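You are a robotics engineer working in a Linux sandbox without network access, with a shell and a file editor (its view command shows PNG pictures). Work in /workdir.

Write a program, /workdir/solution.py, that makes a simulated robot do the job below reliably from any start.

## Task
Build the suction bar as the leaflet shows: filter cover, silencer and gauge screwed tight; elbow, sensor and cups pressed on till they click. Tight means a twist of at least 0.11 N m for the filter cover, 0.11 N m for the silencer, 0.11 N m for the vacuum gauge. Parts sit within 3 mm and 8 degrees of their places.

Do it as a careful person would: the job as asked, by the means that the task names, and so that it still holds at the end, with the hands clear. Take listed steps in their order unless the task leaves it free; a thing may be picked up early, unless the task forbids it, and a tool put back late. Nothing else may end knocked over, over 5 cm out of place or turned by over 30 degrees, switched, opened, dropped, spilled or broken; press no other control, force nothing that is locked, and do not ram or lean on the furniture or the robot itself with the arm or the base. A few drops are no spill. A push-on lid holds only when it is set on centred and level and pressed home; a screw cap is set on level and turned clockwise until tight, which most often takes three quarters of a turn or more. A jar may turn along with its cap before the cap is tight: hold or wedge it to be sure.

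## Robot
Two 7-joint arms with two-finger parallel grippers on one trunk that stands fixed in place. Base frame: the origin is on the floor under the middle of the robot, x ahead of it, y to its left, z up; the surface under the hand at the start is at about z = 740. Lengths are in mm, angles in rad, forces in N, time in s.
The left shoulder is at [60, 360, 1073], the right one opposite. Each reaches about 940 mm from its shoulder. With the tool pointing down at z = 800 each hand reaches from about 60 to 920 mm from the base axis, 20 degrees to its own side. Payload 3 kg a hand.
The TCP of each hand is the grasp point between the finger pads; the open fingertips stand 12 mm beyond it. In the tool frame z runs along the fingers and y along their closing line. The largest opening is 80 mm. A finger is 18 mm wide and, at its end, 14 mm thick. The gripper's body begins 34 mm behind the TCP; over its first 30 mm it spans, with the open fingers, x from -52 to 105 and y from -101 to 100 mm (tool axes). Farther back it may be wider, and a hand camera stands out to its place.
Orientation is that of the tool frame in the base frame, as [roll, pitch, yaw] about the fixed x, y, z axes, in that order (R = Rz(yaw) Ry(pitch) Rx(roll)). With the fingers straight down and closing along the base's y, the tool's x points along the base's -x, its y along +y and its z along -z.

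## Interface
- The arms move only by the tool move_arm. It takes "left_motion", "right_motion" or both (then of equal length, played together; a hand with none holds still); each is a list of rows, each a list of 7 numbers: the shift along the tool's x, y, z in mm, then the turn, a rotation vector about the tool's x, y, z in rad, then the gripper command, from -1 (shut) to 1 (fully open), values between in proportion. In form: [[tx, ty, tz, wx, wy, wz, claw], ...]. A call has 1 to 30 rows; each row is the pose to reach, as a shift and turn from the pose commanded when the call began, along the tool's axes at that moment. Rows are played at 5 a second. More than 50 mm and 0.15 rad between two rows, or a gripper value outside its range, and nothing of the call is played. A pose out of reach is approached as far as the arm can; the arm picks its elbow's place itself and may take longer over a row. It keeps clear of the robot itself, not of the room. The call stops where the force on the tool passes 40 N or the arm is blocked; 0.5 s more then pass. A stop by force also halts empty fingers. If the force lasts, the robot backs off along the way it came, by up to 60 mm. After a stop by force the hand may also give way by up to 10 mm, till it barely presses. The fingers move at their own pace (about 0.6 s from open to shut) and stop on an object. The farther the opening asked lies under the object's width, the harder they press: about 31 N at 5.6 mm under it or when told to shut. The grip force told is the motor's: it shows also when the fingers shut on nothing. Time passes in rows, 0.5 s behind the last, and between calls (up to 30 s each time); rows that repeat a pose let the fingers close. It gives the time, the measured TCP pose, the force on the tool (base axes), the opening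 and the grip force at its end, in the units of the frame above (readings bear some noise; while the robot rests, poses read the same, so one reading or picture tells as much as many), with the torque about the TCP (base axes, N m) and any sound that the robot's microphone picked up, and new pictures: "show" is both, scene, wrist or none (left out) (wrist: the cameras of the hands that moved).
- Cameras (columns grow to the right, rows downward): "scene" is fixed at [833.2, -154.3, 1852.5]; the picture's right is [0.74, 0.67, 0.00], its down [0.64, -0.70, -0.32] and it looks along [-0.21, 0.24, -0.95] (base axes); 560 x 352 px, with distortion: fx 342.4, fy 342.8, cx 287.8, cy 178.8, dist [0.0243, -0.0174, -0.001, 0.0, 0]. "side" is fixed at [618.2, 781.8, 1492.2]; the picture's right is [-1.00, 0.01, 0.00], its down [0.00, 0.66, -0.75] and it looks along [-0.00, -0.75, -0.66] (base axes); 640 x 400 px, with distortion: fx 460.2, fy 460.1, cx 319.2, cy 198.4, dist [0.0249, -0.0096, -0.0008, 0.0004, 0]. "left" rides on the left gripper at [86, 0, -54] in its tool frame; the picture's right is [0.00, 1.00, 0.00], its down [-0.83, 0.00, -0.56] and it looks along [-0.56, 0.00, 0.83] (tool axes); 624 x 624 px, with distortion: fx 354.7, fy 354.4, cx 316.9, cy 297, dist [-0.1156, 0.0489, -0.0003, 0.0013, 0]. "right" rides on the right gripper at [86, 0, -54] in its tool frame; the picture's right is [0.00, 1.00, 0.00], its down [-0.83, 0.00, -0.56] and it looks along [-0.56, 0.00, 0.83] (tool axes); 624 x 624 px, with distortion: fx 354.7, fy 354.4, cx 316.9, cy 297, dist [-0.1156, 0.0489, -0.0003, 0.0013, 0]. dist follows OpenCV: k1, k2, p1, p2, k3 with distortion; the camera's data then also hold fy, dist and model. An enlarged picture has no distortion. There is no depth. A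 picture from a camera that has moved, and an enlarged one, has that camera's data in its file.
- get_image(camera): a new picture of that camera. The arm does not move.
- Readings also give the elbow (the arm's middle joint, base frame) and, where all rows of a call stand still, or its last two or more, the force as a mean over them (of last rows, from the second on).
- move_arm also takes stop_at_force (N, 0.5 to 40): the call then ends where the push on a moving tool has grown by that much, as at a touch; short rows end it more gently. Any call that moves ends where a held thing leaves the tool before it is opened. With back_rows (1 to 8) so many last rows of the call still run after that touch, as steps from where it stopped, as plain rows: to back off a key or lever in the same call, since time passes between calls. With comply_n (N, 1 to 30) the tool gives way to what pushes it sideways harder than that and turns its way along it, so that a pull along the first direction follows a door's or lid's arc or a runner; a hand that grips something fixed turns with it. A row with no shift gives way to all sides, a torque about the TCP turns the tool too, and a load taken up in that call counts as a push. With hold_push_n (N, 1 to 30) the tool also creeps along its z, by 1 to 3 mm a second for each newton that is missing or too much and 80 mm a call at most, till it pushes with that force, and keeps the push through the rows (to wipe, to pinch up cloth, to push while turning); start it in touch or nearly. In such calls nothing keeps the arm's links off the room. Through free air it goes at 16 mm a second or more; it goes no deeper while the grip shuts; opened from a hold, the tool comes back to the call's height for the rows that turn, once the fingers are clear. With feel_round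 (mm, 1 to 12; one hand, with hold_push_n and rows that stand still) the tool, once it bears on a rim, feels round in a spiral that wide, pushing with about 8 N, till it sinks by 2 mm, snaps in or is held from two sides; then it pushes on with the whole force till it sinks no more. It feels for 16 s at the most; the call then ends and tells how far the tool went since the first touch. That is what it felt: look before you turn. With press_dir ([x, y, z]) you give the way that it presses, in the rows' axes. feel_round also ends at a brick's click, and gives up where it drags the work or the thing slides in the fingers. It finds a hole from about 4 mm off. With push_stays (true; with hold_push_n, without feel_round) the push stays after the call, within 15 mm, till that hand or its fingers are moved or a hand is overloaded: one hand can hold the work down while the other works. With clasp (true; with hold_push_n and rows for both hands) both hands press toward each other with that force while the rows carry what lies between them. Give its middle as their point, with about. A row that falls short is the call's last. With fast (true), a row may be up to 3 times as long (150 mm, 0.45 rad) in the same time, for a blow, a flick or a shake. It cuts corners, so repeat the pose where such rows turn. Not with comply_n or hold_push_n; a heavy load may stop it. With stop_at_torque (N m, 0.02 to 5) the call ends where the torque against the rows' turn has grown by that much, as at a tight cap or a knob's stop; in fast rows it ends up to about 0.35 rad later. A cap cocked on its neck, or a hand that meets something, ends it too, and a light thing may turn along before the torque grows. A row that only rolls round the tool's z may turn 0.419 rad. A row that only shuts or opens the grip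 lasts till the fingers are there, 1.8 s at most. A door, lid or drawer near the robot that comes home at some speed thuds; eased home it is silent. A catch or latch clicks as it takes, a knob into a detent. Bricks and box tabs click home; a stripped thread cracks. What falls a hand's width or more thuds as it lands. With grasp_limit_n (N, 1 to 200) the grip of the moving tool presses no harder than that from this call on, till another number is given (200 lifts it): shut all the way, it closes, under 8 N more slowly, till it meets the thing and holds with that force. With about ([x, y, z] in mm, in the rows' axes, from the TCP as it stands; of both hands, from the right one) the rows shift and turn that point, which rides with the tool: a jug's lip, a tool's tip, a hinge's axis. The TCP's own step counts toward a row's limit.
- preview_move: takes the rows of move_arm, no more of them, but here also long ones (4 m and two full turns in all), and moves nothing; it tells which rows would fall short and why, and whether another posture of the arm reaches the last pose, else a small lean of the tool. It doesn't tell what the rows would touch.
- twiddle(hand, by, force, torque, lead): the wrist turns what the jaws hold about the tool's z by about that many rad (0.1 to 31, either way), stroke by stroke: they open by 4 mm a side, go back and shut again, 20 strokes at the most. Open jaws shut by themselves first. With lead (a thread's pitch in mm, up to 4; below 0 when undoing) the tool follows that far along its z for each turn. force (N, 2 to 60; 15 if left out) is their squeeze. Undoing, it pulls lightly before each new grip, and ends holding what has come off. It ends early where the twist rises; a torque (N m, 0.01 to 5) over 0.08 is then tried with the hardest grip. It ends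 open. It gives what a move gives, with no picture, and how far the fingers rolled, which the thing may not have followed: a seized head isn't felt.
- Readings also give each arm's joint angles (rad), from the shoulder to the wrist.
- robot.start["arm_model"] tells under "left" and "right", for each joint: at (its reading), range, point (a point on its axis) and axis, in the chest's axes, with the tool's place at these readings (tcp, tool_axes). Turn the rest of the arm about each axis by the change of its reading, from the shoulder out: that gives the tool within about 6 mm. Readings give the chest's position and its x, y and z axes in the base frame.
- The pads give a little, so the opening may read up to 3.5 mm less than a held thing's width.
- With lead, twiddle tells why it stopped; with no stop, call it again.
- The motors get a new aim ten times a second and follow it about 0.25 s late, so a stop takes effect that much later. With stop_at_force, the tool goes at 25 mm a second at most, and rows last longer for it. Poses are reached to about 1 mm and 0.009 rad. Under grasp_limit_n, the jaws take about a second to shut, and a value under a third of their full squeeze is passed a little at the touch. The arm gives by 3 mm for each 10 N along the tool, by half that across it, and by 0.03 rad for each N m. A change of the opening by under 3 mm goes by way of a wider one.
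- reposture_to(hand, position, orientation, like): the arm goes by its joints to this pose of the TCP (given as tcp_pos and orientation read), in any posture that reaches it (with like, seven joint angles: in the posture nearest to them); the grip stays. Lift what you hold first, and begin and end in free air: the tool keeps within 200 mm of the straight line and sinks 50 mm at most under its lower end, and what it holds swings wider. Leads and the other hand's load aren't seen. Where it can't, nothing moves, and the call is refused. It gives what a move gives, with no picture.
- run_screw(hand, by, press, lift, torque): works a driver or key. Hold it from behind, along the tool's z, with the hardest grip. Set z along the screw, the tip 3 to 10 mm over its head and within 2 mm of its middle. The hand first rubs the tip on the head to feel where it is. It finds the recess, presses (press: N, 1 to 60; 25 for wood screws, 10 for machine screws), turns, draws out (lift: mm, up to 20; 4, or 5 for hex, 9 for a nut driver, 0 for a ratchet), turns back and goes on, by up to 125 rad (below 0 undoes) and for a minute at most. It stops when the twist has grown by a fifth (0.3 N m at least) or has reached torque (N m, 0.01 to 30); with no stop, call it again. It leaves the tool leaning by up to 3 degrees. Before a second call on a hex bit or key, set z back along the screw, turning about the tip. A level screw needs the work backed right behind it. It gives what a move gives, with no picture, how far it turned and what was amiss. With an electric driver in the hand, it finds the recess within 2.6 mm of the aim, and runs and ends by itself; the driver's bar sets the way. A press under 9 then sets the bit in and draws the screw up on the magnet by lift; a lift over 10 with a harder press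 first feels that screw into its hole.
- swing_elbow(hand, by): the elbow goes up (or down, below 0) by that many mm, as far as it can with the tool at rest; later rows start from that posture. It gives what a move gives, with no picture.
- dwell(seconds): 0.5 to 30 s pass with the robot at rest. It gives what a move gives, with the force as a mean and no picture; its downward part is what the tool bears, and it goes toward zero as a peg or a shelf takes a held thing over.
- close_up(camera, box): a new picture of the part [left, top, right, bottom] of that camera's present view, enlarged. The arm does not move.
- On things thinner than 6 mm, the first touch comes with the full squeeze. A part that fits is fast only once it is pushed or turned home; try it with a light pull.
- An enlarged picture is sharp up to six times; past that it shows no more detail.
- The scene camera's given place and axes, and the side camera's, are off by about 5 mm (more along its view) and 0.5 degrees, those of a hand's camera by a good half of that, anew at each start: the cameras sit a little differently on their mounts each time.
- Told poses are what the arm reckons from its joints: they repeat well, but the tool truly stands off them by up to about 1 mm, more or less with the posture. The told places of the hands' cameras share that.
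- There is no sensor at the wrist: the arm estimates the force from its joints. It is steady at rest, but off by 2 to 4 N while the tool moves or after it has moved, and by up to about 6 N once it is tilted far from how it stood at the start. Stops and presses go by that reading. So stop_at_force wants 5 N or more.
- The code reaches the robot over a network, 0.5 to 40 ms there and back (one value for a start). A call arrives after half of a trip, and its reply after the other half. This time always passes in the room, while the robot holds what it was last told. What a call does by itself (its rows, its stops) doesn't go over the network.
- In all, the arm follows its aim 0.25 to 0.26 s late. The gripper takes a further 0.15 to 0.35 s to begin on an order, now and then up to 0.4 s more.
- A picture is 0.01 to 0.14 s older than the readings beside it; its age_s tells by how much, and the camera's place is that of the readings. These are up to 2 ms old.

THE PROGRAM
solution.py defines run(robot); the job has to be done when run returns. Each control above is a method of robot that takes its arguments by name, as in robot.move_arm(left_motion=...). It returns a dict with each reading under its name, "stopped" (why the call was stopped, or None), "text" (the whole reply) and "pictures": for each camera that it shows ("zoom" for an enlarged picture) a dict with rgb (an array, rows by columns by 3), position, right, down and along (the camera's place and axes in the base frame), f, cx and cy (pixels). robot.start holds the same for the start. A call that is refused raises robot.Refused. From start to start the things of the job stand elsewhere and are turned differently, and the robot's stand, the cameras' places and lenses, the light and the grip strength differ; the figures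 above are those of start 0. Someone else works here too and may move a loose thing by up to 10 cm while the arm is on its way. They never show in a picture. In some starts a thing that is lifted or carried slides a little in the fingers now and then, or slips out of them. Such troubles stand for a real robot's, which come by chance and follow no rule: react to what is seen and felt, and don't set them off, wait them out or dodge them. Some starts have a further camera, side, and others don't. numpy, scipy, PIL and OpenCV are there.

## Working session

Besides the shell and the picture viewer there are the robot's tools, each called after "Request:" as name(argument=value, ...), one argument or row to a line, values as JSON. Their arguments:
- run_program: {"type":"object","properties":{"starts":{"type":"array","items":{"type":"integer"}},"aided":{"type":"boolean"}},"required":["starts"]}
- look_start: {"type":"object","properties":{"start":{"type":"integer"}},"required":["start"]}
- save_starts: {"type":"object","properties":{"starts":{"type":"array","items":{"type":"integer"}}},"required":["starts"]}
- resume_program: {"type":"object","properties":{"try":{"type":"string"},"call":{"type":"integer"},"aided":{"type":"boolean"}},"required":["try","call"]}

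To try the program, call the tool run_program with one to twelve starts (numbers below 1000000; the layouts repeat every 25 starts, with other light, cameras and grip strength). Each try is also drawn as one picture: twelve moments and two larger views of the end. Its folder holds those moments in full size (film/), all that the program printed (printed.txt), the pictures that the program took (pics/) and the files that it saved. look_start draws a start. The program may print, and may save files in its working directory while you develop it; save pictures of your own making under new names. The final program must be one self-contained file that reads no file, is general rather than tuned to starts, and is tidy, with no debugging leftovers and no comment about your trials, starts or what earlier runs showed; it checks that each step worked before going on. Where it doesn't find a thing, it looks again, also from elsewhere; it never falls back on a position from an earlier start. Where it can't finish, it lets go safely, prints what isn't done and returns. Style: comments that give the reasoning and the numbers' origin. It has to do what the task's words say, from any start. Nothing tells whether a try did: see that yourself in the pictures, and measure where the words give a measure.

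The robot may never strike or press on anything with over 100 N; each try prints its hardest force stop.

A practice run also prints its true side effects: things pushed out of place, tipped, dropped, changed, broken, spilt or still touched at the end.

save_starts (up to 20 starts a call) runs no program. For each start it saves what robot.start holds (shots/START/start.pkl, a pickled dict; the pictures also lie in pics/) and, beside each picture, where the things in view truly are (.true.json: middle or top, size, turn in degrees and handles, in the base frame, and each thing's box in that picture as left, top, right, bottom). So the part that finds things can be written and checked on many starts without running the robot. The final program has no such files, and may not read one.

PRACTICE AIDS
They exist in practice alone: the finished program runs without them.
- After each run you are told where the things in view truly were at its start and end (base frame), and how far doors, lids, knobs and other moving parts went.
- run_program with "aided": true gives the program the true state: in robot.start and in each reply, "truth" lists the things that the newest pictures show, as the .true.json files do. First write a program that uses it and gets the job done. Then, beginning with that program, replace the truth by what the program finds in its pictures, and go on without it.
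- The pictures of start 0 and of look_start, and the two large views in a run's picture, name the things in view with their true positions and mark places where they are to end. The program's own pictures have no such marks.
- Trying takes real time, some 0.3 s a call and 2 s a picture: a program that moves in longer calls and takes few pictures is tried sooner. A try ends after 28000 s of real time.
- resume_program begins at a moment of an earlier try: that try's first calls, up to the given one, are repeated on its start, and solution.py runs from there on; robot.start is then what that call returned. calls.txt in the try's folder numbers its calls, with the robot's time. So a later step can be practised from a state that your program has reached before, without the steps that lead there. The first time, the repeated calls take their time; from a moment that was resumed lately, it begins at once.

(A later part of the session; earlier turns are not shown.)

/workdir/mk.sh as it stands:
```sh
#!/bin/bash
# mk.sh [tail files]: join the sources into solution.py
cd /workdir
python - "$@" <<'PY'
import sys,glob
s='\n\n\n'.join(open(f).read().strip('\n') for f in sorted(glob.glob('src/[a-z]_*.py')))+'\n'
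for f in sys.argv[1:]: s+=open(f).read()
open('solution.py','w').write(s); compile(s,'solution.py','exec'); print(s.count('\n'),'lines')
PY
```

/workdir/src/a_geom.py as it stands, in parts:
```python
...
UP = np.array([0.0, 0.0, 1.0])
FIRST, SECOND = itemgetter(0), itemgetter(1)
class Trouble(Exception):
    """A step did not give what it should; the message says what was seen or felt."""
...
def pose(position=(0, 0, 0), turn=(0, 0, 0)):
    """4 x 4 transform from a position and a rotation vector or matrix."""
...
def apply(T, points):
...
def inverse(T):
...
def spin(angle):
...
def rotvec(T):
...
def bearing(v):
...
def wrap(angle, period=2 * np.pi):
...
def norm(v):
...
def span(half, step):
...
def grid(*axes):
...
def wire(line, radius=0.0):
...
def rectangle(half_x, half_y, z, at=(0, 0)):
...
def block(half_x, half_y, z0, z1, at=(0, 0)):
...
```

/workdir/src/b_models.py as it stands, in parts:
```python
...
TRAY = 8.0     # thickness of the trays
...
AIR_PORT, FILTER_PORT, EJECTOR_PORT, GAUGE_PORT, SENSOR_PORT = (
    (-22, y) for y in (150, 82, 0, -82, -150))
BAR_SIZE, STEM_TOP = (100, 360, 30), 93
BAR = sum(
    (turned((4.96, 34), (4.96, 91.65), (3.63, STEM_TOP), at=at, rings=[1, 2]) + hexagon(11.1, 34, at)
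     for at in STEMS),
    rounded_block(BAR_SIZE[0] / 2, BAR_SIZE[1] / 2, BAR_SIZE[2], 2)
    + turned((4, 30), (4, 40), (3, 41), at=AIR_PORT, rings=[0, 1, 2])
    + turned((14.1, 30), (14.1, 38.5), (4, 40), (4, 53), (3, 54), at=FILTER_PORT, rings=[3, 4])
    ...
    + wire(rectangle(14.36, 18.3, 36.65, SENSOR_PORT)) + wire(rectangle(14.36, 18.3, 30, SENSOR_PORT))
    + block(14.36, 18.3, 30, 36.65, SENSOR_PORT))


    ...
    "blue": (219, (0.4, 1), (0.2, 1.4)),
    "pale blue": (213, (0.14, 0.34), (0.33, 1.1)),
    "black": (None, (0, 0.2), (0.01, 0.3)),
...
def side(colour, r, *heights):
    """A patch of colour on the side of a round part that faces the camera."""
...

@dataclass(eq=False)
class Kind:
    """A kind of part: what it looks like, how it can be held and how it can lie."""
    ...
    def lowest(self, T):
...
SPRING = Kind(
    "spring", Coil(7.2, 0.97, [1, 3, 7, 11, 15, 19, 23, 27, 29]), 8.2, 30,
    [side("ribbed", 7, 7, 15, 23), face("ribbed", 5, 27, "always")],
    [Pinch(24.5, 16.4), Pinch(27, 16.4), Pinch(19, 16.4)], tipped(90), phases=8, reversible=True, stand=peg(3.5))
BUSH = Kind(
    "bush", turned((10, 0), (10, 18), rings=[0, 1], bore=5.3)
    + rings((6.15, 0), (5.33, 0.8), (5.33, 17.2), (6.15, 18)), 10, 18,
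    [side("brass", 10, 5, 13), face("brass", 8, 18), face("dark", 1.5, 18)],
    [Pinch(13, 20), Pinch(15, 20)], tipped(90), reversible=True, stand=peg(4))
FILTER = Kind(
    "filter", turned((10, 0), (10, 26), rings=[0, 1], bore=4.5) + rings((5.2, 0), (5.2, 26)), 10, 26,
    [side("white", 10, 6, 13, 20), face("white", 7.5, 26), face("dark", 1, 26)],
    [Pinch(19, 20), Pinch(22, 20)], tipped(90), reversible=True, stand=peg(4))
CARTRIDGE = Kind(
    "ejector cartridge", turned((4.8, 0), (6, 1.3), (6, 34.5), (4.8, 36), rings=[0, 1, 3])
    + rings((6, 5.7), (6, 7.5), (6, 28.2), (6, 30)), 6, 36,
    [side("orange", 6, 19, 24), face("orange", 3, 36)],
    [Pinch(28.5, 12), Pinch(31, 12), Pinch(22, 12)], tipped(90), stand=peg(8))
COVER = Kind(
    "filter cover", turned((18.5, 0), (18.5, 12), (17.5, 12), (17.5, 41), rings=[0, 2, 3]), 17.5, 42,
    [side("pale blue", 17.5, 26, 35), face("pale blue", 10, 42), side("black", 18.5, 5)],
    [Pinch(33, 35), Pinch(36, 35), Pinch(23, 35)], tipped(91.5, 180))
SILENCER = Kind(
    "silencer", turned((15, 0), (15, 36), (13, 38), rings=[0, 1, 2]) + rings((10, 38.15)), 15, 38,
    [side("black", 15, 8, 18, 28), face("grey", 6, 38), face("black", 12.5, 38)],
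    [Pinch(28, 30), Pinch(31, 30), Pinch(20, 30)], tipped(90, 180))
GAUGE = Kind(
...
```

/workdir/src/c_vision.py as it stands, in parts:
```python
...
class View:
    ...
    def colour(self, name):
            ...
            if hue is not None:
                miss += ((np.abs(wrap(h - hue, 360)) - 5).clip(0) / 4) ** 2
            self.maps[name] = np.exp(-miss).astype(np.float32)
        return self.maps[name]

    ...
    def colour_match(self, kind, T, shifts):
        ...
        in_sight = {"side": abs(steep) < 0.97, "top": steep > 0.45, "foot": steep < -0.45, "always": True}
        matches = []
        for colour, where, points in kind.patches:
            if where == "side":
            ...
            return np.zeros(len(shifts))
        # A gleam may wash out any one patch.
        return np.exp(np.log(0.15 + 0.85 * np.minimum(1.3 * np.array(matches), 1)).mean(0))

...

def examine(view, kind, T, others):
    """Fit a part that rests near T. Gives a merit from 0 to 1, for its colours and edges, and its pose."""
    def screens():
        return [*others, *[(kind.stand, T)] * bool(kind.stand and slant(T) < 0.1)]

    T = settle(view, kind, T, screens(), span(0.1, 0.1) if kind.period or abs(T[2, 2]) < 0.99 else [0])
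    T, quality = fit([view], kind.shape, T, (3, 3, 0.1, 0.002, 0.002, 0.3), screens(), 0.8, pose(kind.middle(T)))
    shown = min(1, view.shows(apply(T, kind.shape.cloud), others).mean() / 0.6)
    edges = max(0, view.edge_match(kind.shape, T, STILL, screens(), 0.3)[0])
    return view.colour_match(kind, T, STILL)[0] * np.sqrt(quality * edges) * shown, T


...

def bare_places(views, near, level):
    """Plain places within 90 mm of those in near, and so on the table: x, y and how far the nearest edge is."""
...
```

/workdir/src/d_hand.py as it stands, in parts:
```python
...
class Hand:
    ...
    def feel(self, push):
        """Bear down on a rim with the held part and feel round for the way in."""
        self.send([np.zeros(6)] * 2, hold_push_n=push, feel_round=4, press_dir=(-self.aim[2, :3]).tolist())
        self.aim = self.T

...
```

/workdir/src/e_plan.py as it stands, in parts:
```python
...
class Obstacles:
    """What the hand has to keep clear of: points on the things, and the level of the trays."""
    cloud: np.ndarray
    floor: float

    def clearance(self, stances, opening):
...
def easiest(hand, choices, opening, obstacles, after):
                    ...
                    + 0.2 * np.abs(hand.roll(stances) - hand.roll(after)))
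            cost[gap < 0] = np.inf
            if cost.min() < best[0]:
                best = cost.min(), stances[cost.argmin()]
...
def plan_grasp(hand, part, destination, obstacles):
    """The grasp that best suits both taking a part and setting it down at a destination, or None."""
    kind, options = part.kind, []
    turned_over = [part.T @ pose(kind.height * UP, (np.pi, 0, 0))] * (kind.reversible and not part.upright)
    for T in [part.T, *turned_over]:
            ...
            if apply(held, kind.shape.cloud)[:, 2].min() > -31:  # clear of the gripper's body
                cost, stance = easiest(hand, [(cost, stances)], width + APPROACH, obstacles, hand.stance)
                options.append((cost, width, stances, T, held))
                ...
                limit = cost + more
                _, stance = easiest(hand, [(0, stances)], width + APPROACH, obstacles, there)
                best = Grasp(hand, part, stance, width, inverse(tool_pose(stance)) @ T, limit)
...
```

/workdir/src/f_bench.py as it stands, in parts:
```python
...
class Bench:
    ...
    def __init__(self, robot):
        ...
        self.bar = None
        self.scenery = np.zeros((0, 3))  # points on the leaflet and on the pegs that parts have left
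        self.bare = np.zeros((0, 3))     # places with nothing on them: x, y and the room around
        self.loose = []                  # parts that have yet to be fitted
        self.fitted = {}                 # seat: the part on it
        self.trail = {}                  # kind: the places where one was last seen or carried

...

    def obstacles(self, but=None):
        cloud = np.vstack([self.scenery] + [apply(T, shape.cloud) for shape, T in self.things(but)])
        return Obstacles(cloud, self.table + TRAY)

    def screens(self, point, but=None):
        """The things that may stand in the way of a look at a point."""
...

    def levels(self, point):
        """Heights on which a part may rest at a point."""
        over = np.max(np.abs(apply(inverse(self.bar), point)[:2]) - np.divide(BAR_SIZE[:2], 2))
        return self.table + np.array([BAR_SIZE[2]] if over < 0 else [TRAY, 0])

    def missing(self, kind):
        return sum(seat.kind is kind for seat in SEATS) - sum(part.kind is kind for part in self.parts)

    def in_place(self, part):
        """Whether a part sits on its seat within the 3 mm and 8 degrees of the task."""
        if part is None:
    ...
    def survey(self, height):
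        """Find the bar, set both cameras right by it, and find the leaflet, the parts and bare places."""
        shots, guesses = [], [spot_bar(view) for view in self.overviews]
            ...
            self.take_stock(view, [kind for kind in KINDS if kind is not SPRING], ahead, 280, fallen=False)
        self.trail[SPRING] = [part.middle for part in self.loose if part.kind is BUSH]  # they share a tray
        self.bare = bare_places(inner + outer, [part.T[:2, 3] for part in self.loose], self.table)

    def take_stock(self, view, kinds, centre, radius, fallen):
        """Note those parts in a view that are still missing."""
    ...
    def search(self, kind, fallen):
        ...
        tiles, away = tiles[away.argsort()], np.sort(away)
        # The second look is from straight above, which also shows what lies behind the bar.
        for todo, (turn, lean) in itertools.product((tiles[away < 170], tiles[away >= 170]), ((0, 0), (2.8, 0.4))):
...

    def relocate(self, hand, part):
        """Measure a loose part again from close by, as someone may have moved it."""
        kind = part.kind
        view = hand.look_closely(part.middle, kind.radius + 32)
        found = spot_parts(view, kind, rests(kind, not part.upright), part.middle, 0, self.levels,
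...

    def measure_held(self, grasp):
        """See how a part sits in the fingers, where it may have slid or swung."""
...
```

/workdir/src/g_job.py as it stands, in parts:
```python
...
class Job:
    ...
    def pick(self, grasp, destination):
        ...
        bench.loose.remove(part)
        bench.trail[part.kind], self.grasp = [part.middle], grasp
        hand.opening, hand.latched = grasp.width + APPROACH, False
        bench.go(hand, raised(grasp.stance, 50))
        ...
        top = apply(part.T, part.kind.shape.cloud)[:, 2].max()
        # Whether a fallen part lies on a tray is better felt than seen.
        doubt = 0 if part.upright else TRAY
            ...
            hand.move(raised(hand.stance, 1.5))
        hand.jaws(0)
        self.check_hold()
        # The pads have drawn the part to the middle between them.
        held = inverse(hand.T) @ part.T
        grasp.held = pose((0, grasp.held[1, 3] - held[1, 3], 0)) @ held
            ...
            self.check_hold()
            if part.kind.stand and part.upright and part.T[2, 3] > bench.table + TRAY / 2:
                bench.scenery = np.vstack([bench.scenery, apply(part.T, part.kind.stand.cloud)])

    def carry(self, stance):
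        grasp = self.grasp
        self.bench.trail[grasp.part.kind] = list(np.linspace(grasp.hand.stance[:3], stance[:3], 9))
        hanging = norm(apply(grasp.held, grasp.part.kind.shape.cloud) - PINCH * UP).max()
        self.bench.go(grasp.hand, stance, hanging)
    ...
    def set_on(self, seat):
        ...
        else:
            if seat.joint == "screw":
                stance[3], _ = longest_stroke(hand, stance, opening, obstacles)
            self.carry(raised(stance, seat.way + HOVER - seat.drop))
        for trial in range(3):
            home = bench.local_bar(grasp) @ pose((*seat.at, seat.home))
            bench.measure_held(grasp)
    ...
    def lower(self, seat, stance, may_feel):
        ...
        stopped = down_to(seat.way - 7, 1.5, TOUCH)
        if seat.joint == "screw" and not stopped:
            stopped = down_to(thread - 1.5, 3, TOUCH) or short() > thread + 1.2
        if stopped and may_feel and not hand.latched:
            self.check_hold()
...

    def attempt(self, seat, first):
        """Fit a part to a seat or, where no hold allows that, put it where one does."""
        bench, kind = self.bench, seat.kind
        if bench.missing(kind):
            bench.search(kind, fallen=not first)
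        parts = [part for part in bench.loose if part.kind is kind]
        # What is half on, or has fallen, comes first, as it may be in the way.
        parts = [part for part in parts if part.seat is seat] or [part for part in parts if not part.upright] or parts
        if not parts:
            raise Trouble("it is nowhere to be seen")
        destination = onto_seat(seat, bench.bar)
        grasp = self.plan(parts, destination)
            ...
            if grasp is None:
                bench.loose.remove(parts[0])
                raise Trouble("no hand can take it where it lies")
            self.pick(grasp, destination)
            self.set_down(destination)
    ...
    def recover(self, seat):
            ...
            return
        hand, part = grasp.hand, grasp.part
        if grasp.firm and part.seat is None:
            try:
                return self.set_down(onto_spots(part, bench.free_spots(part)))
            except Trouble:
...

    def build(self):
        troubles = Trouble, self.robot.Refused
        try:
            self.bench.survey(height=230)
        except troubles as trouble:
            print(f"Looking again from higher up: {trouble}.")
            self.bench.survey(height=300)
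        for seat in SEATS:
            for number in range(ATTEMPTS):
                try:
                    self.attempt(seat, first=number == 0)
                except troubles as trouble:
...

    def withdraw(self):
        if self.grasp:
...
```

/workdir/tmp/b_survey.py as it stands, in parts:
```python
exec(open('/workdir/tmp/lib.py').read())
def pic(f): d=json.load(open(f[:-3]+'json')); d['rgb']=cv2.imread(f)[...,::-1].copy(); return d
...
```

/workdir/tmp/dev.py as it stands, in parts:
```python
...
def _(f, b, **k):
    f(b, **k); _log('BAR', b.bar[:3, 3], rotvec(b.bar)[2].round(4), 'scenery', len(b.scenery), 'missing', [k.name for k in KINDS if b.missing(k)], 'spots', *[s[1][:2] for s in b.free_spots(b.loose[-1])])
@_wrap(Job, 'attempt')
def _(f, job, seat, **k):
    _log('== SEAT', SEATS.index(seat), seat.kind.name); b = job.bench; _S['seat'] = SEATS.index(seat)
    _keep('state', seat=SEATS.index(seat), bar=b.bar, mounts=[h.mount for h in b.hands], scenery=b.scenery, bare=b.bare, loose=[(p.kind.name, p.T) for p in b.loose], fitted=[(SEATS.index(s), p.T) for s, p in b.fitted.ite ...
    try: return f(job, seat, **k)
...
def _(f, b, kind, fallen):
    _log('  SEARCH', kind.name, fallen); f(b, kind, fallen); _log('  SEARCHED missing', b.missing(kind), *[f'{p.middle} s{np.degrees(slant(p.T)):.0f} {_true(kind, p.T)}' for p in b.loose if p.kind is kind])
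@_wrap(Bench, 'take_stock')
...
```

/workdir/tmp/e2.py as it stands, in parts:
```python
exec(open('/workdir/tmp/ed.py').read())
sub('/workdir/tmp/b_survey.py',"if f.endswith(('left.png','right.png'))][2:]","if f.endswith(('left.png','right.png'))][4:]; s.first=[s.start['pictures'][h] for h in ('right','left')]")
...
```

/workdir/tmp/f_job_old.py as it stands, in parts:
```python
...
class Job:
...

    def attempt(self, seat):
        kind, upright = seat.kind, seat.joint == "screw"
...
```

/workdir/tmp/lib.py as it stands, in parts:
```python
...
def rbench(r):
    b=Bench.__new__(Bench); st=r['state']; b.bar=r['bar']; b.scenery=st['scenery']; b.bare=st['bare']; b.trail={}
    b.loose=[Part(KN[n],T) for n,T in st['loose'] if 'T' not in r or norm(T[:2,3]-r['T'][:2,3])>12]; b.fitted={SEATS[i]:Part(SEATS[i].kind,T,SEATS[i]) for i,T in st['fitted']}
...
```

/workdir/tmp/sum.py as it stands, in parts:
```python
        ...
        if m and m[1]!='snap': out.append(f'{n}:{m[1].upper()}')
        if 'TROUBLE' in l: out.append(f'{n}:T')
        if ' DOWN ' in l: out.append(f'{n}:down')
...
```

```bash
cd /workdir && cat > tmp/e3.py <<'EOF'
exec(open('/workdir/tmp/ed.py').read())
# --- trays
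sub('b_','''    + block(14.36, 18.3, 30, 36.65, SENSOR_PORT))''','''    + block(14.36, 18.3, 30, 36.65, SENSOR_PORT)
    + block(17, 13, 0, 7, (0, 193)) + block(17, 13, 0, 7, (0, -193)))  # the brackets that hold it down''')
sub('b_','''@dataclass(eq=False)
class Seat:''','''def tray(length, width):
    return block(length / 2, width / 2, 0, TRAY) + wire(rectangle(length / 2, width / 2, TRAY))


# Each tray, and the places on it where the parts are laid out.
TRAYS = [
    (tray(180, 100), [(kind, (46 * (i - 1.5), y)) for i in range(4) for kind, y in ((SPRING, 26), (BUSH, -26))]),
    (tray(420, 56), [(kind, (60 * (i - 3), 0))
                     for i, kind in enumerate((ELBOW, FILTER, COVER, CARTRIDGE, SILENCER, GAUGE, SENSOR))]),
    (tray(158, 136), [(CUP, (x, y)) for x in (-45, 45) for y in (-39, 39)]),
]


@dataclass(eq=False)
class Seat:''')
sub('c_','''def bare_places(''','''def find_tray(views, shape, slots, parts, level):
    """The pose of a tray from any two of the parts that still stand in their slots, or None."""
    pairs = [(np.array(at), part.T[:2, 3]) for kind, at in slots for part in parts if part.kind is kind]
    poses = [pose((*(p + q) / 2, level), (bearing(q - p) - bearing(b - a)) * UP) @ pose((*-(a + b) / 2, 0))
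             for (a, p), (b, q) in itertools.combinations(pairs, 2)
             if norm(a - b) > 70 and abs(norm(a - b) - norm(p - q)) < 5]
    return max(poses, key=lambda T: sum(view.edge_match(shape, T, STILL, (), 2.0)[0] for view in views), default=None)


def bare_places(''')
sub('f_','''        self.scenery = np.zeros((0, 3))  # points on the leaflet and on the pegs that parts have left
''','''        self.trays = []                  # shape and pose of each
        self.scenery = np.zeros((0, 3))  # points on the leaflet, the trays and their pegs
        self.failed = []                 # stances in which the part in work could not be gripped
''')
between('f_','    def obstacles(self','    def screens(','''    def obstacles(self, but=None):
        cloud = np.vstack([self.scenery] + [apply(T, shape.cloud) for shape, T in self.things(but)])
        return Obstacles(cloud, self.table + TRAY, self.failed)

''')
between('f_','    def levels(self','    def missing(','''    def levels(self, point):
        """Heights on which a part may rest at a point, which is known to about 12 mm."""
        levels, on_table = [TRAY] * (len(self.trays) < len(TRAYS)), True
        for shape, T in [(BAR, self.bar), *self.trays]:
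            beyond = np.max(np.abs(apply(inverse(T), point)[:2]) - shape.boxes[0][1][:2])
            levels += [BAR_SIZE[2] if shape is BAR else TRAY] * int(beyond < 12)
            on_table &= beyond > -12
        return self.table + np.unique(levels + [0] * int(on_table))

''')
sub('f_','''        self.trail[SPRING] = [part.middle for part in self.loose if part.kind is BUSH]  # they share a tray
''','''        for shape, slots in TRAYS:
            T = find_tray(inner + outer, shape, slots, self.loose, self.table)
            if T is not None:
                self.note_tray(shape, slots, T)
''')
sub('f_','''    def take_stock(self''','''    def note_tray(self, shape, slots, T):
        self.trays.append((shape, T))
        pegs = [kind.stand.cloud + (*at, TRAY) for kind, at in slots if kind.stand]
        self.scenery = np.vstack([self.scenery, apply(T, np.vstack([shape.cloud, *pegs]))])
        for kind, at in slots:
            self.trail.setdefault(kind, []).append(apply(T, (*at, TRAY)))

    def take_stock(self''')
sub('f_','find the leaflet, the parts and bare places."""','find the leaflet, parts, trays and bare places."""')
sub('g_','''            if part.kind.stand and part.upright and part.T[2, 3] > bench.table + TRAY / 2:
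                bench.scenery = np.vstack([bench.scenery, apply(part.T, part.kind.stand.cloud)])
''','')
# --- planning
sub('e_','''    """What the hand has to keep clear of: points on the things, and the level of the trays."""
    cloud: np.ndarray
    floor: float
''','''    """What the hand has to keep clear of: points on the things, the level of the trays, and failed stances."""
    cloud: np.ndarray
    floor: float
    failed: list = ()

    def over(self, level):
        """The same for a hand that keeps its fingers over a level anyway."""
        return Obstacles(self.cloud[self.cloud[:, 2] > level + 3], max(self.floor, level), self.failed)
''')
sub('e_','''            cost[gap < 0] = np.inf
''','''            for failed in obstacles.failed:
                cost += 15 * np.exp(-norm(np.c_[(stances - failed)[:, :3] / 10, wrap(stances - failed, np.pi)[:, 3:]]))
            cost[gap < 0] = np.inf
''')
sub('e_','''    kind, options = part.kind, []
''','''    kind, options, around_it = part.kind, [], obstacles.over(part.kind.lowest(part.T))
''')
sub('e_','easiest(hand, [(cost, stances)], width + APPROACH, obstacles, hand.stance)','easiest(hand, [(cost, stances)], width + APPROACH, around_it, hand.stance)')
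sub('e_','easiest(hand, [(0, stances)], width + APPROACH, obstacles, there)','easiest(hand, [(0, stances)], width + APPROACH, around_it, there)')
between('g_','        # Whether a fallen part lies on a tray','        hand.jaws(0)\n        self.check_hold()\n        # The pads have','''        bench.failed.append(grasp.stance)  # till it proves good
        if (hand.move(raised(grasp.stance, top + 18 - grasp.stance[2]), pace=10)
                or hand.move(grasp.stance, stop_at_force=TOUCH)):
            if hand.stance[2] > grasp.stance[2] + 3:
                raise Trouble("the hand touched something on its way down")
            hand.move(raised(hand.stance, 1))
''')
sub('g_','''        self.check_hold()
        # The pads have''','''        self.check_hold()
        bench.failed.clear()
        # The pads have''')
sub('g_','''        if seat.joint == "screw" and not stopped:
            stopped = down_to(thread - 1.5, 3, TOUCH) or short() > thread + 1.2
''','''        if seat.joint == "screw":
            if not stopped:
                down_to(thread - 1.5, 3, TOUCH)
            stopped = short() > thread + 2.5
''')
sub('d_','feel_round=4','feel_round=3')
# --- seeing
sub('b_','"pale blue": (213, (0.14, 0.34), (0.33, 1.1)),','"pale blue": (212, (0.12, 0.34), (0.3, 1.1)),')
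sub('c_','''                miss += ((np.abs(wrap(h - hue, 360)) - 5).clip(0) / 4) ** 2
''','''                # The paler a colour, the more a tint of the light shifts its hue.
                miss += ((np.abs(wrap(h - hue, 360)) - 3 - 1.6 / np.maximum(s, 0.1)).clip(0) / 4) ** 2
''')
between('c_','        matches = []\n        for colour, where, points','        # A gleam may wash','''        matches, telling = [], 0
        for colour, where, points in kind.patches:
            if colour != kind.patches[0][0] and telling < 0.3:
                break
            if where == "side":
                points = apply(spin(bearing(eye)), points)
            if in_sight[where]:
                pixels = self.moved_pixels(apply(T, points), shifts)
                matches.append(self.read(self.colour(colour), pixels).mean(1))
                telling = max(telling, matches[-1].max())
        if telling < 0.3:
            return np.zeros(len(shifts))
''')
sub('c_','''def examine(view, kind, T, others):
    """Fit a part that rests near T. Gives a merit from 0 to 1, for its colours and edges, and its pose."""
''','''def examine(view, kind, T, others, credit=0.0):
    """Fit a part that rests near T. Gives a merit from 0 to 1, for its colours and edges, and its pose.

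    Its colours are taken to match by credit at least.
    """
''')
sub('c_','(3, 3, 0.1, 0.002, 0.002, 0.3)','(3, 3, 2, 0.002, 0.002, 0.3)')
sub('c_','return view.colour_match(kind, T, STILL)[0] * np.sqrt','return max(credit, view.colour_match(kind, T, STILL)[0]) * np.sqrt')
between('f_','        view = hand.look_closely(part.middle, kind.radius + 32)','    def measure_held','''        view, others = hand.look_closely(part.middle, kind.radius + 32), self.screens(part.middle, part)
        found = spot_parts(view, kind, rests(kind, not part.upright), part.middle, 0, self.levels, others)
        # Just where it was, its edges are proof enough, however the light falls on it.
        [T] = best_matches(view, kind.shape, [part.T], grid(span(6, 0.7), span(6, 0.7), [0]), others, 0.5)
        merit, T = max([*found, examine(view, kind, T, others, credit=0.75)], key=FIRST)
        if merit < 0.85 * FOUND:
            raise Trouble("it is no longer where it was")
        part.T = T

''')
EOF
python tmp/e3.py; cat tmp/ed.py; grep -n "def colour_match" -A24 src/c_vision.py; grep -n "def levels" -B8 -A12 src/f_bench.py
```

```text
def sub(f,a,b,c=1):
    f='/workdir/src/'+f if '/' not in f else f
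    import glob
    f=glob.glob(f+'*')[0]
    s=open(f).read(); assert a in s,(f,a); open(f,'w').write(s.replace(a,b,c))
def between(f,a,b,new):
    """replace from the start of a up to (not including) b"""
    import glob
    f=glob.glob(('/workdir/src/'+f if '/' not in f else f)+'*')[0]
    s=open(f).read(); i=s.index(a); j=s.index(b,i+len(a)) if b else len(s); open(f,'w').write(s[:i]+new+s[j:])
139:    def colour_match(self, kind, T, shifts):
140-        """How well all of a part's patches that face the camera match, under each shift."""
141-        eye = apply(inverse(T), self.eye)
142-        steep = (eye[2] - kind.height / 2) / norm(eye - kind.height / 2 * UP)
143-        in_sight = {"side": abs(steep) < 0.97, "top": steep > 0.45, "foot": steep < -0.45, "always": True}
144-        matches, telling = [], 0
145-        for colour, where, points in kind.patches:
146-            if colour != kind.patches[0][0] and telling < 0.3:
147-                break
148-            if where == "side":
149-                points = apply(spin(bearing(eye)), points)
150-            if in_sight[where]:
151-                pixels = self.moved_pixels(apply(T, points), shifts)
152-                matches.append(self.read(self.colour(colour), pixels).mean(1))
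153-                telling = max(telling, matches[-1].max())
154-        if telling < 0.3:
155-            return np.zeros(len(shifts))
156-        # A gleam may wash out any one patch.
157-        return np.exp(np.log(0.15 + 0.85 * np.minimum(1.3 * np.array(matches), 1)).mean(0))
158-
159-    def nearest_edges(self, pixels, normals, reach):
160-        """How far along each normal the likeliest edge lies, and how far to trust it."""
161-        steps = span(reach + 1.5, 0.5)
162-        lines = pixels[:, None] + steps[:, None] * normals[:, None]
163-        tangents = normals[:, None, ::-1] * (-1, 1)
43-        cloud = np.vstack([self.scenery] + [apply(T, shape.cloud) for shape, T in self.things(but)])
44-        return Obstacles(cloud, self.table + TRAY, self.failed)
45-
46-    def screens(self, point, but=None):
47-        """The things that may stand in the way of a look at a point."""
48-        return [(shape, T) for shape, T in self.things(but)
49-                if norm(T[:2, 3] - point[:2]) < (260 if shape is BAR else 75)]
50-
51:    def levels(self, point):
52-        """Heights on which a part may rest at a point, which is known to about 12 mm."""
53-        levels, on_table = [TRAY] * (len(self.trays) < len(TRAYS)), True
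54-        for shape, T in [(BAR, self.bar), *self.trays]:
55-            beyond = np.max(np.abs(apply(inverse(T), point)[:2]) - shape.boxes[0][1][:2])
56-            levels += [BAR_SIZE[2] if shape is BAR else TRAY] * int(beyond < 12)
57-            on_table &= beyond > -12
58-        return self.table + np.unique(levels + [0] * int(on_table))
59-
60-    def missing(self, kind):
61-        return sum(seat.kind is kind for seat in SEATS) - sum(part.kind is kind for part in self.parts)
62-
63-    def in_place(self, part):
```

```bash
cd /workdir && cat > tmp/e4.py <<'EOF'
exec(open('/workdir/tmp/ed.py').read())
between('c_','        matches, telling = [], 0','        # A gleam may wash','''        patches, matches = [patch for patch in kind.patches if in_sight[patch[1]]], []
        for colour, group in itertools.groupby(patches, FIRST):
            for _, where, points in group:
                points = apply(T @ spin(bearing(eye)) if where == "side" else T, points)
                matches.append(self.read(self.colour(colour), self.moved_pixels(points, shifts)).mean(1))
            if np.max(matches) < 0.3:
                break
        if np.max(matches, initial=0) < 0.3:
            return np.zeros(len(shifts))
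''')
between('b_','def tray(length','@dataclass(eq=False)\nclass Seat','''# The size of each tray, and the slots on it where the parts are laid out.
TRAYS = [
    ((180, 100, TRAY), [(kind, (46 * (i - 1.5), y)) for i in range(4) for kind, y in ((SPRING, 26), (BUSH, -26))]),
    ((420, 56, TRAY), [(kind, (60 * (i - 3), 0))
                       for i, kind in enumerate((ELBOW, FILTER, COVER, CARTRIDGE, SILENCER, GAUGE, SENSOR))]),
    ((158, 136, TRAY), [(CUP, (x, y)) for x in (-45, 45) for y in (-39, 39)]),
]


''')
sub('c_','def find_tray(views, shape, slots, parts, level):','def find_tray(views, size, slots, parts, level):')
sub('c_','''    return max(poses, key=lambda T: sum(view.edge_match(shape, T, STILL''','''    rim = wire(rectangle(size[0] / 2, size[1] / 2, TRAY))
    return max(poses, key=lambda T: sum(view.edge_match(rim, T, STILL''')
sub('f_','# shape and pose of each','# size and pose of each')
sub('f_','''        for shape, T in [(BAR, self.bar), *self.trays]:
            beyond = np.max(np.abs(apply(inverse(T), point)[:2]) - shape.boxes[0][1][:2])
            levels += [BAR_SIZE[2] if shape is BAR else TRAY] * int(beyond < 12)''','''        for size, T in [(BAR_SIZE, self.bar), *self.trays]:
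            beyond = np.max(np.abs(apply(inverse(T), point)[:2]) - np.divide(size[:2], 2))
            levels += [size[2]] * int(beyond < 12)''')
sub('f_','''        for shape, slots in TRAYS:
            T = find_tray(inner + outer, shape, slots, self.loose, self.table)
            if T is not None:
                self.note_tray(shape, slots, T)''','''        for size, slots in TRAYS:
            T = find_tray(inner + outer, size, slots, self.loose, self.table)
            if T is not None:
                self.note_tray(size, slots, T)''')
between('f_','    def note_tray(','        for kind, at in slots:\n            self.trail','''    def note_tray(self, size, slots, T):
        self.trays.append((size, T))
        pegs = [kind.stand.cloud + (*at, TRAY) for kind, at in slots if kind.stand]
        top = block(size[0] / 2, size[1] / 2, 0, TRAY).cloud
        self.scenery = np.vstack([self.scenery, apply(T, np.vstack([top, *pegs]))])
''')
# where a part was lost
sub('g_','''        self.bench.trail[grasp.part.kind] = list(np.linspace(grasp.hand.stance[:3], stance[:3], 9))
''','')
sub('g_','''        bench.trail[part.kind], self.grasp = [part.middle], grasp
''','''        self.grasp = grasp
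''')
sub('g_','''        hand, part = grasp.hand, grasp.part
        if grasp.firm and part.seat is None:''','''        hand, part = grasp.hand, grasp.part
        # A move ends where the part leaves the fingers.
        bench.trail[part.kind] = [part.middle if hand.opening else hand.stance[:3]]
        if grasp.firm and part.seat is None:''')
sub('g_','''                bench.loose.remove(parts[0])
                raise Trouble("no hand''','''                bench.loose.remove(parts[0])
                bench.trail[kind] = [parts[0].middle]
                raise Trouble("no hand''')
sub('f_','# kind: the places where one was last seen or carried','# kind: the places where one belongs, or was last seen or held')
sub('g_','''        if bench.missing(kind):
            bench.search(kind, fallen=not first)
        parts =''','''        parts =''')
sub('g_','''        if not parts:
            raise Trouble("it is nowhere to be seen")
''','')
sub('g_','def attempt(self, seat, first):','def attempt(self, seat):')
between('g_','        for seat in SEATS:\n            for number','    def withdraw','''        for seat in SEATS:
            self.complete(seat)

''')
sub('g_','''    def build(self):
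        troubles = Trouble, self.robot.Refused
        try:
            self.bench.survey(height=230)
        except troubles as trouble:''','''    def complete(self, seat):
        """Keep at a seat till it has its part, as the later steps build on it."""
        bench, kind = self.bench, seat.kind
        for number in range(ATTEMPTS):
            if bench.missing(kind):
                bench.search(kind, fallen=number > 0)
            try:
                self.attempt(seat)
            except (Trouble, self.robot.Refused) as trouble:
                print(f"Trouble with the {kind.name}: {trouble}.")
                self.recover(seat)
            if seat in bench.fitted:
                return
        raise Trouble(f"the {kind.name} could not be fitted")

    def build(self):
        try:
            self.bench.survey(height=230)
        except (Trouble, self.robot.Refused) as trouble:''')
between('f_','        # The second look is from straight above','    def relocate','''        near, far = tiles[away < 170], tiles[away >= 170]
        # From the front; from straight above, which shows what lies behind the bar; from the side.
        front, above, aside = (0, 0), (2.8, 0.4), (1.4, 0.2)
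        rounds = [(near, front, False)] * (not fallen) + [
            (todo, angles, True) for todo, angles in
            ((near, front), (near, above), (far, front), (near, aside), (far, above))]
        for todo, angles, any_way_up in rounds:
            while len(todo):
                hand = self.nearest_hand(todo[0])
                self.gaze(hand, todo[0], 250, *angles)
                seen = (norm(todo - todo[0]) < 140) & hand.outlook().shows(todo)
                for tile in todo[seen]:
                    self.take_stock(hand.look_closely(tile, 105), [kind], tile, 75, any_way_up)
                    if not self.missing(kind):
                        return
                todo = todo[1:][~seen[1:]]
        raise Trouble(f"the {kind.name} is nowhere to be seen")

''')
sub('/workdir/tmp/dev.py','''    _log('  SEARCH', kind.name, fallen); f(b, kind, fallen); _log(''','''    _log('  SEARCH', kind.name, fallen, b.trail.get(kind, [0])[0]); f(b, kind, fallen); _log(''')
sub('/workdir/tmp/dev.py',"for p in b.loose if p.kind is kind])","for p in b.loose[-1:] if p.kind is kind])")
sub('/workdir/tmp/dev.py',"scenery=b.scenery,","scenery=b.scenery, trays=b.trays, failed=list(b.failed),")
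sub('/workdir/tmp/dev.py',"'scenery', len(b.scenery),","'scenery', len(b.scenery), 'trays', len(b.trays),")
sub('/workdir/tmp/lib.py',"b.trail={}","b.trail={}; b.trays=st.get('trays',[]); b.failed=[]")
EOF
python tmp/e4.py; cat > tmp/drop.py <<'EOF'


# ======================= injected drops =======================
_P = 0.4
_rng = None; _done = set()
@_wrap(Job, 'carry')
def _(f, job, stance):
    global _rng
    _rng = _rng or np.random.default_rng(int(abs(job.bench.bar[0, 3]) * 1e4))
    if _S['seat'] not in _done:
        _done.add(_S['seat']); _S['drop'] = _rng.random() < (_P * 1.4 if 8 <= _S['seat'] <= 14 else _P * 0.7)
    try: return f(job, stance)
    finally: _S['drop'] = False
@_wrap(Hand, 'send')
def _(f, hand, moves, **k):
    if not (_S.get('drop') and hand.opening == 0 and len(moves) > 3): return f(hand, moves, **k)
    _S['drop'] = False; n = int(_rng.integers(1, len(moves))); claw = (hand.width + 8) / 40 - 1
    seq = list(moves[:n + 1]) + [moves[n]] * 8
    rows = [[float(v) for v in (*m, claw if n - 1 <= i < n + 4 else -1)] for i, m in enumerate(seq)]
    hand.reply = hand.robot.move_arm(**{f"{hand.name}_motion": rows}); hand.reply['stopped'] = 'dropped on purpose'; hand.aim = hand.T
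    hand.robot.dwell(seconds=2); kind = SEATS[_S['seat']].kind
    tr = hand.robot.get_image(camera='scene').get('truth') or []
    _log('  DROP', kind.name, 'at', hand.T[:3, 3], *[f"{t['centre']} t{t['tilt']}" for t in tr if _short(kind) in t['name'] and t['tilt'] > 5])
    return hand.reply['stopped']
_lost = set()
@_wrap(Job, 'complete')
def _(f, job, seat):
    if seat.at in _lost: return
    try: f(job, seat)
    except Trouble as e:
        _log('GAVE UP', SEATS.index(seat), e); _lost.add(seat.at); job.grasp and job.let_go()
        b = job.bench; b.loose = [p for p in b.loose if p.kind is not seat.kind or (p.upright and not p.seat)]
        b.fitted[seat] = Part(seat.kind, pose((0, 0, 0)), seat)
def print(*a, file=None, _p=print):
    if file or not str(a[0]).startswith('Trouble'): _p(*a, file=file)
EOF
sed -i "s/if 'TROUBLE' in l: out.append(f'{n}:T')/if 'TROUBLE' in l: out.append(f'{n}:T')\n        if 'GAVE UP' in l: out.append(f'{n}:GAVEUP')/" tmp/sum.py
python tmp/b_reloc.py '023*' 2>&1 | tail -22 & python tmp/b_survey.py '023_start3*' | cut -c1-250; wait
```

```text
023_31 150 filter 0.91 [-3.13 -0.94  0.96] (-92.0, 0) [-2.66  0.06]
023_31 166 ejector cartridge 0.91 [-3.07 -2.43  0.23] (-92.0, 0) [0.35 0.03]
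023_31 186 filter cover 0.72 [-2.58 -1.52  1.28] (-92.0, 0) [-2.35  0.15]
023_31 203 filter cover 0.61 [-2.4  -1.57  1.33] (-92.0, 0) [-2.04  0.15]
023_31 221 filter cover 0.75 [-2.67 -1.64  0.91] (-92.0, 0) [1.01 0.14]
023_31 239 filter cover 0.75 [-2.87 -1.63  1.12] (-92.0, 0) [2.04 0.14]
023_31 257 filter cover 0.66 [-2.72 -1.69  1.23] (-92.0, 0) [-1.87  0.14]
023_31 275 filter cover 0.66 [-2.64 -1.29  1.4 ] (-92.0, 0) [0.43 0.12]
023_31 293 filter cover 0.73 [-2.79 -1.42  1.27] (-92.0, 0) [1.91 0.14]
023_31 311 filter cover 0.71 [-2.9  -1.37  1.05] (-92.0, 0) [1.65 0.13]
023_31 329 filter cover 0.70 [-2.81 -1.38  1.22] (-92.0, 0) [2.11 0.12]
023_31 347 filter cover 0.75 [-2.55 -1.33  1.39] (-92.0, 0) [1.82 0.13]
spring 24 merit min 0.48 med 0.61 err med 2.1 max 16.1 t 0.3 second 0.00
bush 26 merit min 0.73 med 0.88 err med 1.9 max 3.3 t 0.3 second 0.00
filter 6 merit min 0.82 med 0.86 err med 2.3 max 3.4 t 0.2 second 0.00
ejector cartridge 6 merit min 0.91 med 0.92 err med 2.3 max 3.9 t 0.3 second 0.00
filter cover 15 merit min 0.61 med 0.73 err med 3.3 max 3.5 t 0.3 second 0.00
silencer 5 merit min 0.73 med 0.78 err med 0.7 max 3.7 t 0.3 second 0.00
gauge 5 merit min 0.75 med 0.79 err med 0.4 max 2.5 t 0.3 second 0.00
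sensor 8 merit min 0.47 med 0.97 err med 1.0 max 18.4 t 1.2 second 0.29
elbow 5 merit min 0.65 med 0.83 err med 1.0 max 2.9 t 1.2 second 0.00
cup 25 merit min 0.37 med 0.88 err med 1.3 max 5.2 t 0.2 second 0.00
/023_start30 36s [810.6   50.24 738.87] -0.0024 missing ['spring'] 2496
    right [-1.49  2.76  0.74] [ 0.16 -0.07  0.04]
    left [1.28 1.79 2.67] [ 0.03 -0.17  0.3 ]
    err [0.1 1.1 0.2 0.4 0.7 1.  1.4 0.8 3.2 3.4 2.9 1.8 2.4 1.6 1.5]
    true min [(np.float64(0.15), 'cup'), (np.float64(0.41), 'elbow'), (np.float64(0.58), 'gauge'), (np.float64(0.59), 'silencer')] false max [(np.float64(0.24), 'bush'), (np.float64(0.27), 'sensor'), (np.float64(0.3), 'sensor'), (np.float64(0.37), 'f
/023_start31 35s [811.74  50.47 739.11] -0.0001 missing ['spring'] 2496
    right [1.27 1.12 5.58] [0.03 0.02 0.1 ]
    left [ 0.13 -0.37 -5.11] [-0.21 -0.13  0.03]
    err [0.9 0.9 1.2 0.9 1.1 1.3 1.2 1.7 1.  1.7 2.7 2.8 2.  3.  2.1]
    true min [(np.float64(0.55), 'gauge'), (np.float64(0.57), 'cup'), (np.float64(0.57), 'elbow'), (np.float64(0.58), 'cup')] false max [(np.float64(0.15), 'sensor'), (np.float64(0.25), 'filter'), (np.float64(0.29), 'filter'), (np.float64(0.29), 'fil
```

```bash
cd /workdir && cat > tmp/t_pads.py <<'EOF'
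exec(open('/workdir/tmp/t_tray.py').read())
for run in sorted(glob.glob('runs/'+sys.argv[1])):
    st,V=sviews(run); b=Bench(R(run))
    for i,h in enumerate(b.hands):
        o=[]
        for v in V[4*i:4*i+4]:
            tool=v.told@inverse(h.camera); T,q=find_pads(v,tool); B,qb=find_bar(v,st['bar']); o.append('%.2f%s b%.2f%s'%(q,(inverse(tool)@T)[:3,3].round(1),qb,(B[:3,3]-(810,49.6,740)).round(1)))
        print(run[-2:],h.name[0],st['mounts'][i][:3,3].round(1),' '.join(' '.join(o).split()))
EOF
python tmp/t_pads.py '023_start2[89]' & python tmp/t_pads.py '023_start3*' > tmp/o.txt; wait; cat tmp/o.txt; python tmp/b_reloc.py '023*' spring cup sensor | awk '$4<0.5 || /sensor/'| cut -c1-120
```

```text
28 r [-0.8 -1.1 -8.6] 0.89[-0. -1.1 -0.3] b0.79[-0.1 0.9 -0.6] 0.86[ 0. -1.1 -0.3] b0.84[ 0. -0.7 -1. ] 0.88[ 0. -1.1 -0.3] b0.74[ 0.6 0. -0.4] 0.88[-0. -1. -0.3] b0.78[-0.2 0.3 -0.2]
28 l [ 2.4  1.8 -1. ] 0.83[-0.9 1.2 -0.2] b0.80[ 0.6 -1.2 -0.4] 0.85[-0.9 1.2 -0.2] b0.81[-0.9 0.3 -1.8] 0.90[-0.9 1.2 -0.3] b0.75[-0.9 -0.7 -1.5] 0.90[-0.9 1.2 -0.3] b0.77[-1.5 -1.3 -0.9]
29 r [ 1.7  1.1 -2.1] 0.90[ 0.3 -1. -0.1] b0.82[-0.2 1.3 -2.4] 0.91[ 0.4 -1. -0.2] b0.84[-1.2 -0.9 -1.7] 0.90[ 0.3 -1. -0.1] b0.77[-1.9 0.3 -2.1] 0.91[ 0.3 -1. -0.2] b0.80[-1.5 0.2 -1.9]
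29 l [ 1.2  2.2 -3.8] 0.85[-1.7 0.5 0.1] b0.80[-0.6 0. -1.2] 0.86[-1.7 0.5 0.1] b0.84[-0.6 -1.1 -1.4] 0.89[-1.7 0.5 0.1] b0.79[-0.2 -0.4 -1.4] 0.87[-1.7 0.5 0.1] b0.81[-0.9 -1.1 -1.1]
30 r [-0.6  2.7  1.1] 0.87[-0.2 0.8 0.4] b0.82[ 0.6 1.1 -1.2] 0.88[-0.2 0.8 0.4] b0.86[ 0.1 0.3 -0.9] 0.90[-0.2 0.8 0.4] b0.76[-0.2 0.3 -0.7] 0.92[-0.2 0.8 0.4] b0.78[-0.3 0.2 -0.8]
30 l [ 0.4 -0.5  1.8] 0.90[ 2.1 -0.5 -0.1] b0.81[ 0.6 0.6 -1.9] 0.90[ 2.1 -0.6 -0.1] b0.82[ 1.4 1.2 -0.9] 0.92[ 2.1 -0.6 -0.1] b0.77[ 0.7 1.8 -1.3] 0.91[ 2.1 -0.6 -0.1] b0.81[ 1.1 1.9 -1.2]
31 r [1.3 1.  5.4] 0.92[ 0.3 0. -0.3] b0.83[ 1.5 0.3 -0.8] 0.86[ 0.3 0. -0.3] b0.84[ 0.8 -0.1 -0.5] 0.91[ 0.3 0. -0.3] b0.76[ 0. -0. -0.5] 0.91[ 0.2 0.1 -0.3] b0.79[ 0. -1.1 -0.7]
31 l [-0.6 -0.9 -5. ] 0.81[ 0.1 -0.7 0.3] b0.83[ 1.4 0.6 -0.5] 0.88[ 0.1 -0.7 0.3] b0.84[ 2. 0.9 -0.3] 0.91[ 0.1 -0.7 0.3] b0.79[ 2.5 1.4 -0.9] 0.92[ 0.1 -0.7 0.3] b0.82[ 2.5 0.6 -0.8]
023_27 384 sensor 0.57 [ -4.34 -15.6   -7.67] None [-34.1   90.01]
023_28 361 cup 0.37 [-4.96 -0.13  1.68] (-111.0, 0) [-0.07  0.02]
sensor 8 merit min 0.57 med 0.97 err med 1.0 max 17.9 t 1.4 second 0.35
```

```bash
cd /workdir && cat > tmp/t_cam.py <<'EOF'
__name__='x'
exec(open('/workdir/tmp/b_lbar.py').read())
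seen={}
for r in recs('023*',('held',)):
    key=(r['run'],rhand(r)); v=wide(r) if len(seen.get(key,[]))<3 else None
    if v is not None: C=inverse(r['hand'])@v.told; seen.setdefault(key,[]).append(np.r_[C[:3,3],np.degrees(rotvec(C))].round(1))
for k,v in seen.items(): print(k,*v[:2])
EOF
python tmp/t_cam.py
```

```text
('023_25', 'left') [ 86.7  -0.1 -53.9 -26.8 -26.7  87.2] [ 87.   -0.2 -54.3 -26.8 -26.7  87.1]
('023_25', 'right') [ 86.2   0.  -53.7 -26.7 -26.8  87.1] [ 85.9  -0.  -53.4 -26.7 -26.8  87. ]
('023_27', 'left') [ 86.9  -0.6 -53.9 -26.8 -26.8  87. ] [ 85.6   0.9 -54.1 -26.7 -26.8  87. ]
('023_27', 'right') [ 86.   -0.1 -53.6 -26.8 -26.8  87.1] [ 86.4   0.4 -53.6 -26.8 -26.8  87.1]
('023_28', 'left') [ 86.3  -1.  -53.9 -26.9 -26.7  87.1] [ 86.4  -1.1 -53.9 -26.8 -26.6  87.1]
('023_28', 'right') [ 86.3   0.6 -53.4 -26.8 -26.7  87.1] [ 85.5  -0.5 -53.5 -26.7 -26.9  87.1]
('023_29', 'left') [ 86.6  -0.6 -54.  -26.7 -26.7  87. ] [ 86.1  -0.9 -53.9 -26.7 -26.7  87. ]
('023_30', 'left') [ 85.7   0.6 -53.6 -26.8 -26.8  87. ] [ 85.9   0.8 -53.4 -26.9 -26.8  87.1]
('023_31', 'left') [ 85.1   0.3 -54.  -26.8 -26.8  87.1] [ 85.2   0.6 -53.2 -26.8 -26.9  87. ]
```

```bash
cd /workdir && cat > tmp/x_noise.py <<'EOF'

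import pickle
def run(robot):
    b=Bench(robot); rng=np.random.default_rng(0); out=[]
    h=b.hands[0]; b.go(h,(785,-60,850,0,0)); base=h.stance
    for i in range(36):
        if i%6==5: h.move(base+(-120,rng.uniform(-80,80),30,rng.uniform(-.5,.5),0))
        h.move(base+(*rng.uniform(-1.5,1.5,2),rng.uniform(0,16),0,0),pace=45 if i%2 else 4)
        r=robot.get_image(camera='right'); out.append((h.aim,h.T,r['pictures']['right'],r.get('right_tcp_pos'),h.reply['right_joint angles']))
    print(list(r)); pickle.dump((out,robot.start['arm_model']),open('n.pkl','wb'))
EOF
./mk.sh tmp/x_noise.py
```

```text
1797 lines
```

Request:
run_program(
  starts=[28],
  aided=true,
)

```text
start 28: the program ran to its end; ended at 47 s after 82 calls; force stops 0; side effects: none; picture: runs/024_start28/film.png
truly, at the start (base frame, mm): coil spring middle [691.0, 348.0, 763.0], turned -64.0 degrees; brass bush middle [714.0, 301.0, 757.0], turned -64.0 degrees; coil spring middle [732.0, 368.0, 763.0], turned -64.0 degrees; brass bush middle [755.0, 321.0, 757.0], turned -64.0 degrees; coil spring middle [773.0, 389.0, 763.0], turned -64.0 degrees; brass bush middle [796.0, 342.0, 757.0], turned -64.0 degrees; coil spring middle [814.0, 409.0, 763.0], turned -64.0 degrees; brass bush middle [838.0, 363.0, 757.0], turned -64.0 degrees; white filter middle [634.0, 115.0, 761.0], turned -85.0 degrees; ejector cartridge middle [645.0, -5.0, 766.0], turned -85.0 degrees; suction cup middle [814.0, -215.0, 765.0], turned -111.0 degrees; suction cup middle [898.0, -248.0, 765.0], turned -111.0 degrees; suction cup middle [785.0, -288.0, 765.0], turned -111.0 degrees; suction cup middle [869.0, -320.0, 765.0], turned -111.0 degrees; air elbow middle [629.0, 181.0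, 763.0], turned -85.0 degrees; filter cover middle [640.0, 55.0, 769.0], turned -85.0 degrees
truly, at the end (base frame, mm): coil spring middle [691.0, 348.0, 763.0], turned -64.0 degrees; brass bush middle [714.0, 301.0, 757.0], turned -64.0 degrees; coil spring middle [732.0, 368.0, 763.0], turned -64.0 degrees; brass bush middle [755.0, 321.0, 757.0], turned -64.0 degrees; coil spring middle [773.0, 389.0, 763.0], turned -64.0 degrees; brass bush middle [796.0, 342.0, 757.0], turned -64.0 degrees; coil spring middle [814.0, 409.0, 763.0], turned -64.0 degrees; brass bush middle [838.0, 363.0, 757.0], turned -64.0 degrees; white filter middle [634.0, 115.0, 761.0], turned -85.0 degrees; ejector cartridge middle [645.0, -5.0, 766.0], turned -85.0 degrees; suction cup middle [814.0, -215.0, 765.0], turned -111.0 degrees; suction cup middle [898.0, -248.0, 765.0], turned -111.0 degrees; suction cup middle [785.0, -288.0, 765.0], turned -111.0 degrees; suction cup middle [869.0, -320.0, 765.0], turned -111.0 degrees; air elbow middle [629.0, 181.0, 763.0], turned -85.0 degrees; filter cover middle [640.0, 55.0, 769.0], turned -85.0 degrees
['stopped', 'text', 'taken', 'truth', 'pictures']
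```

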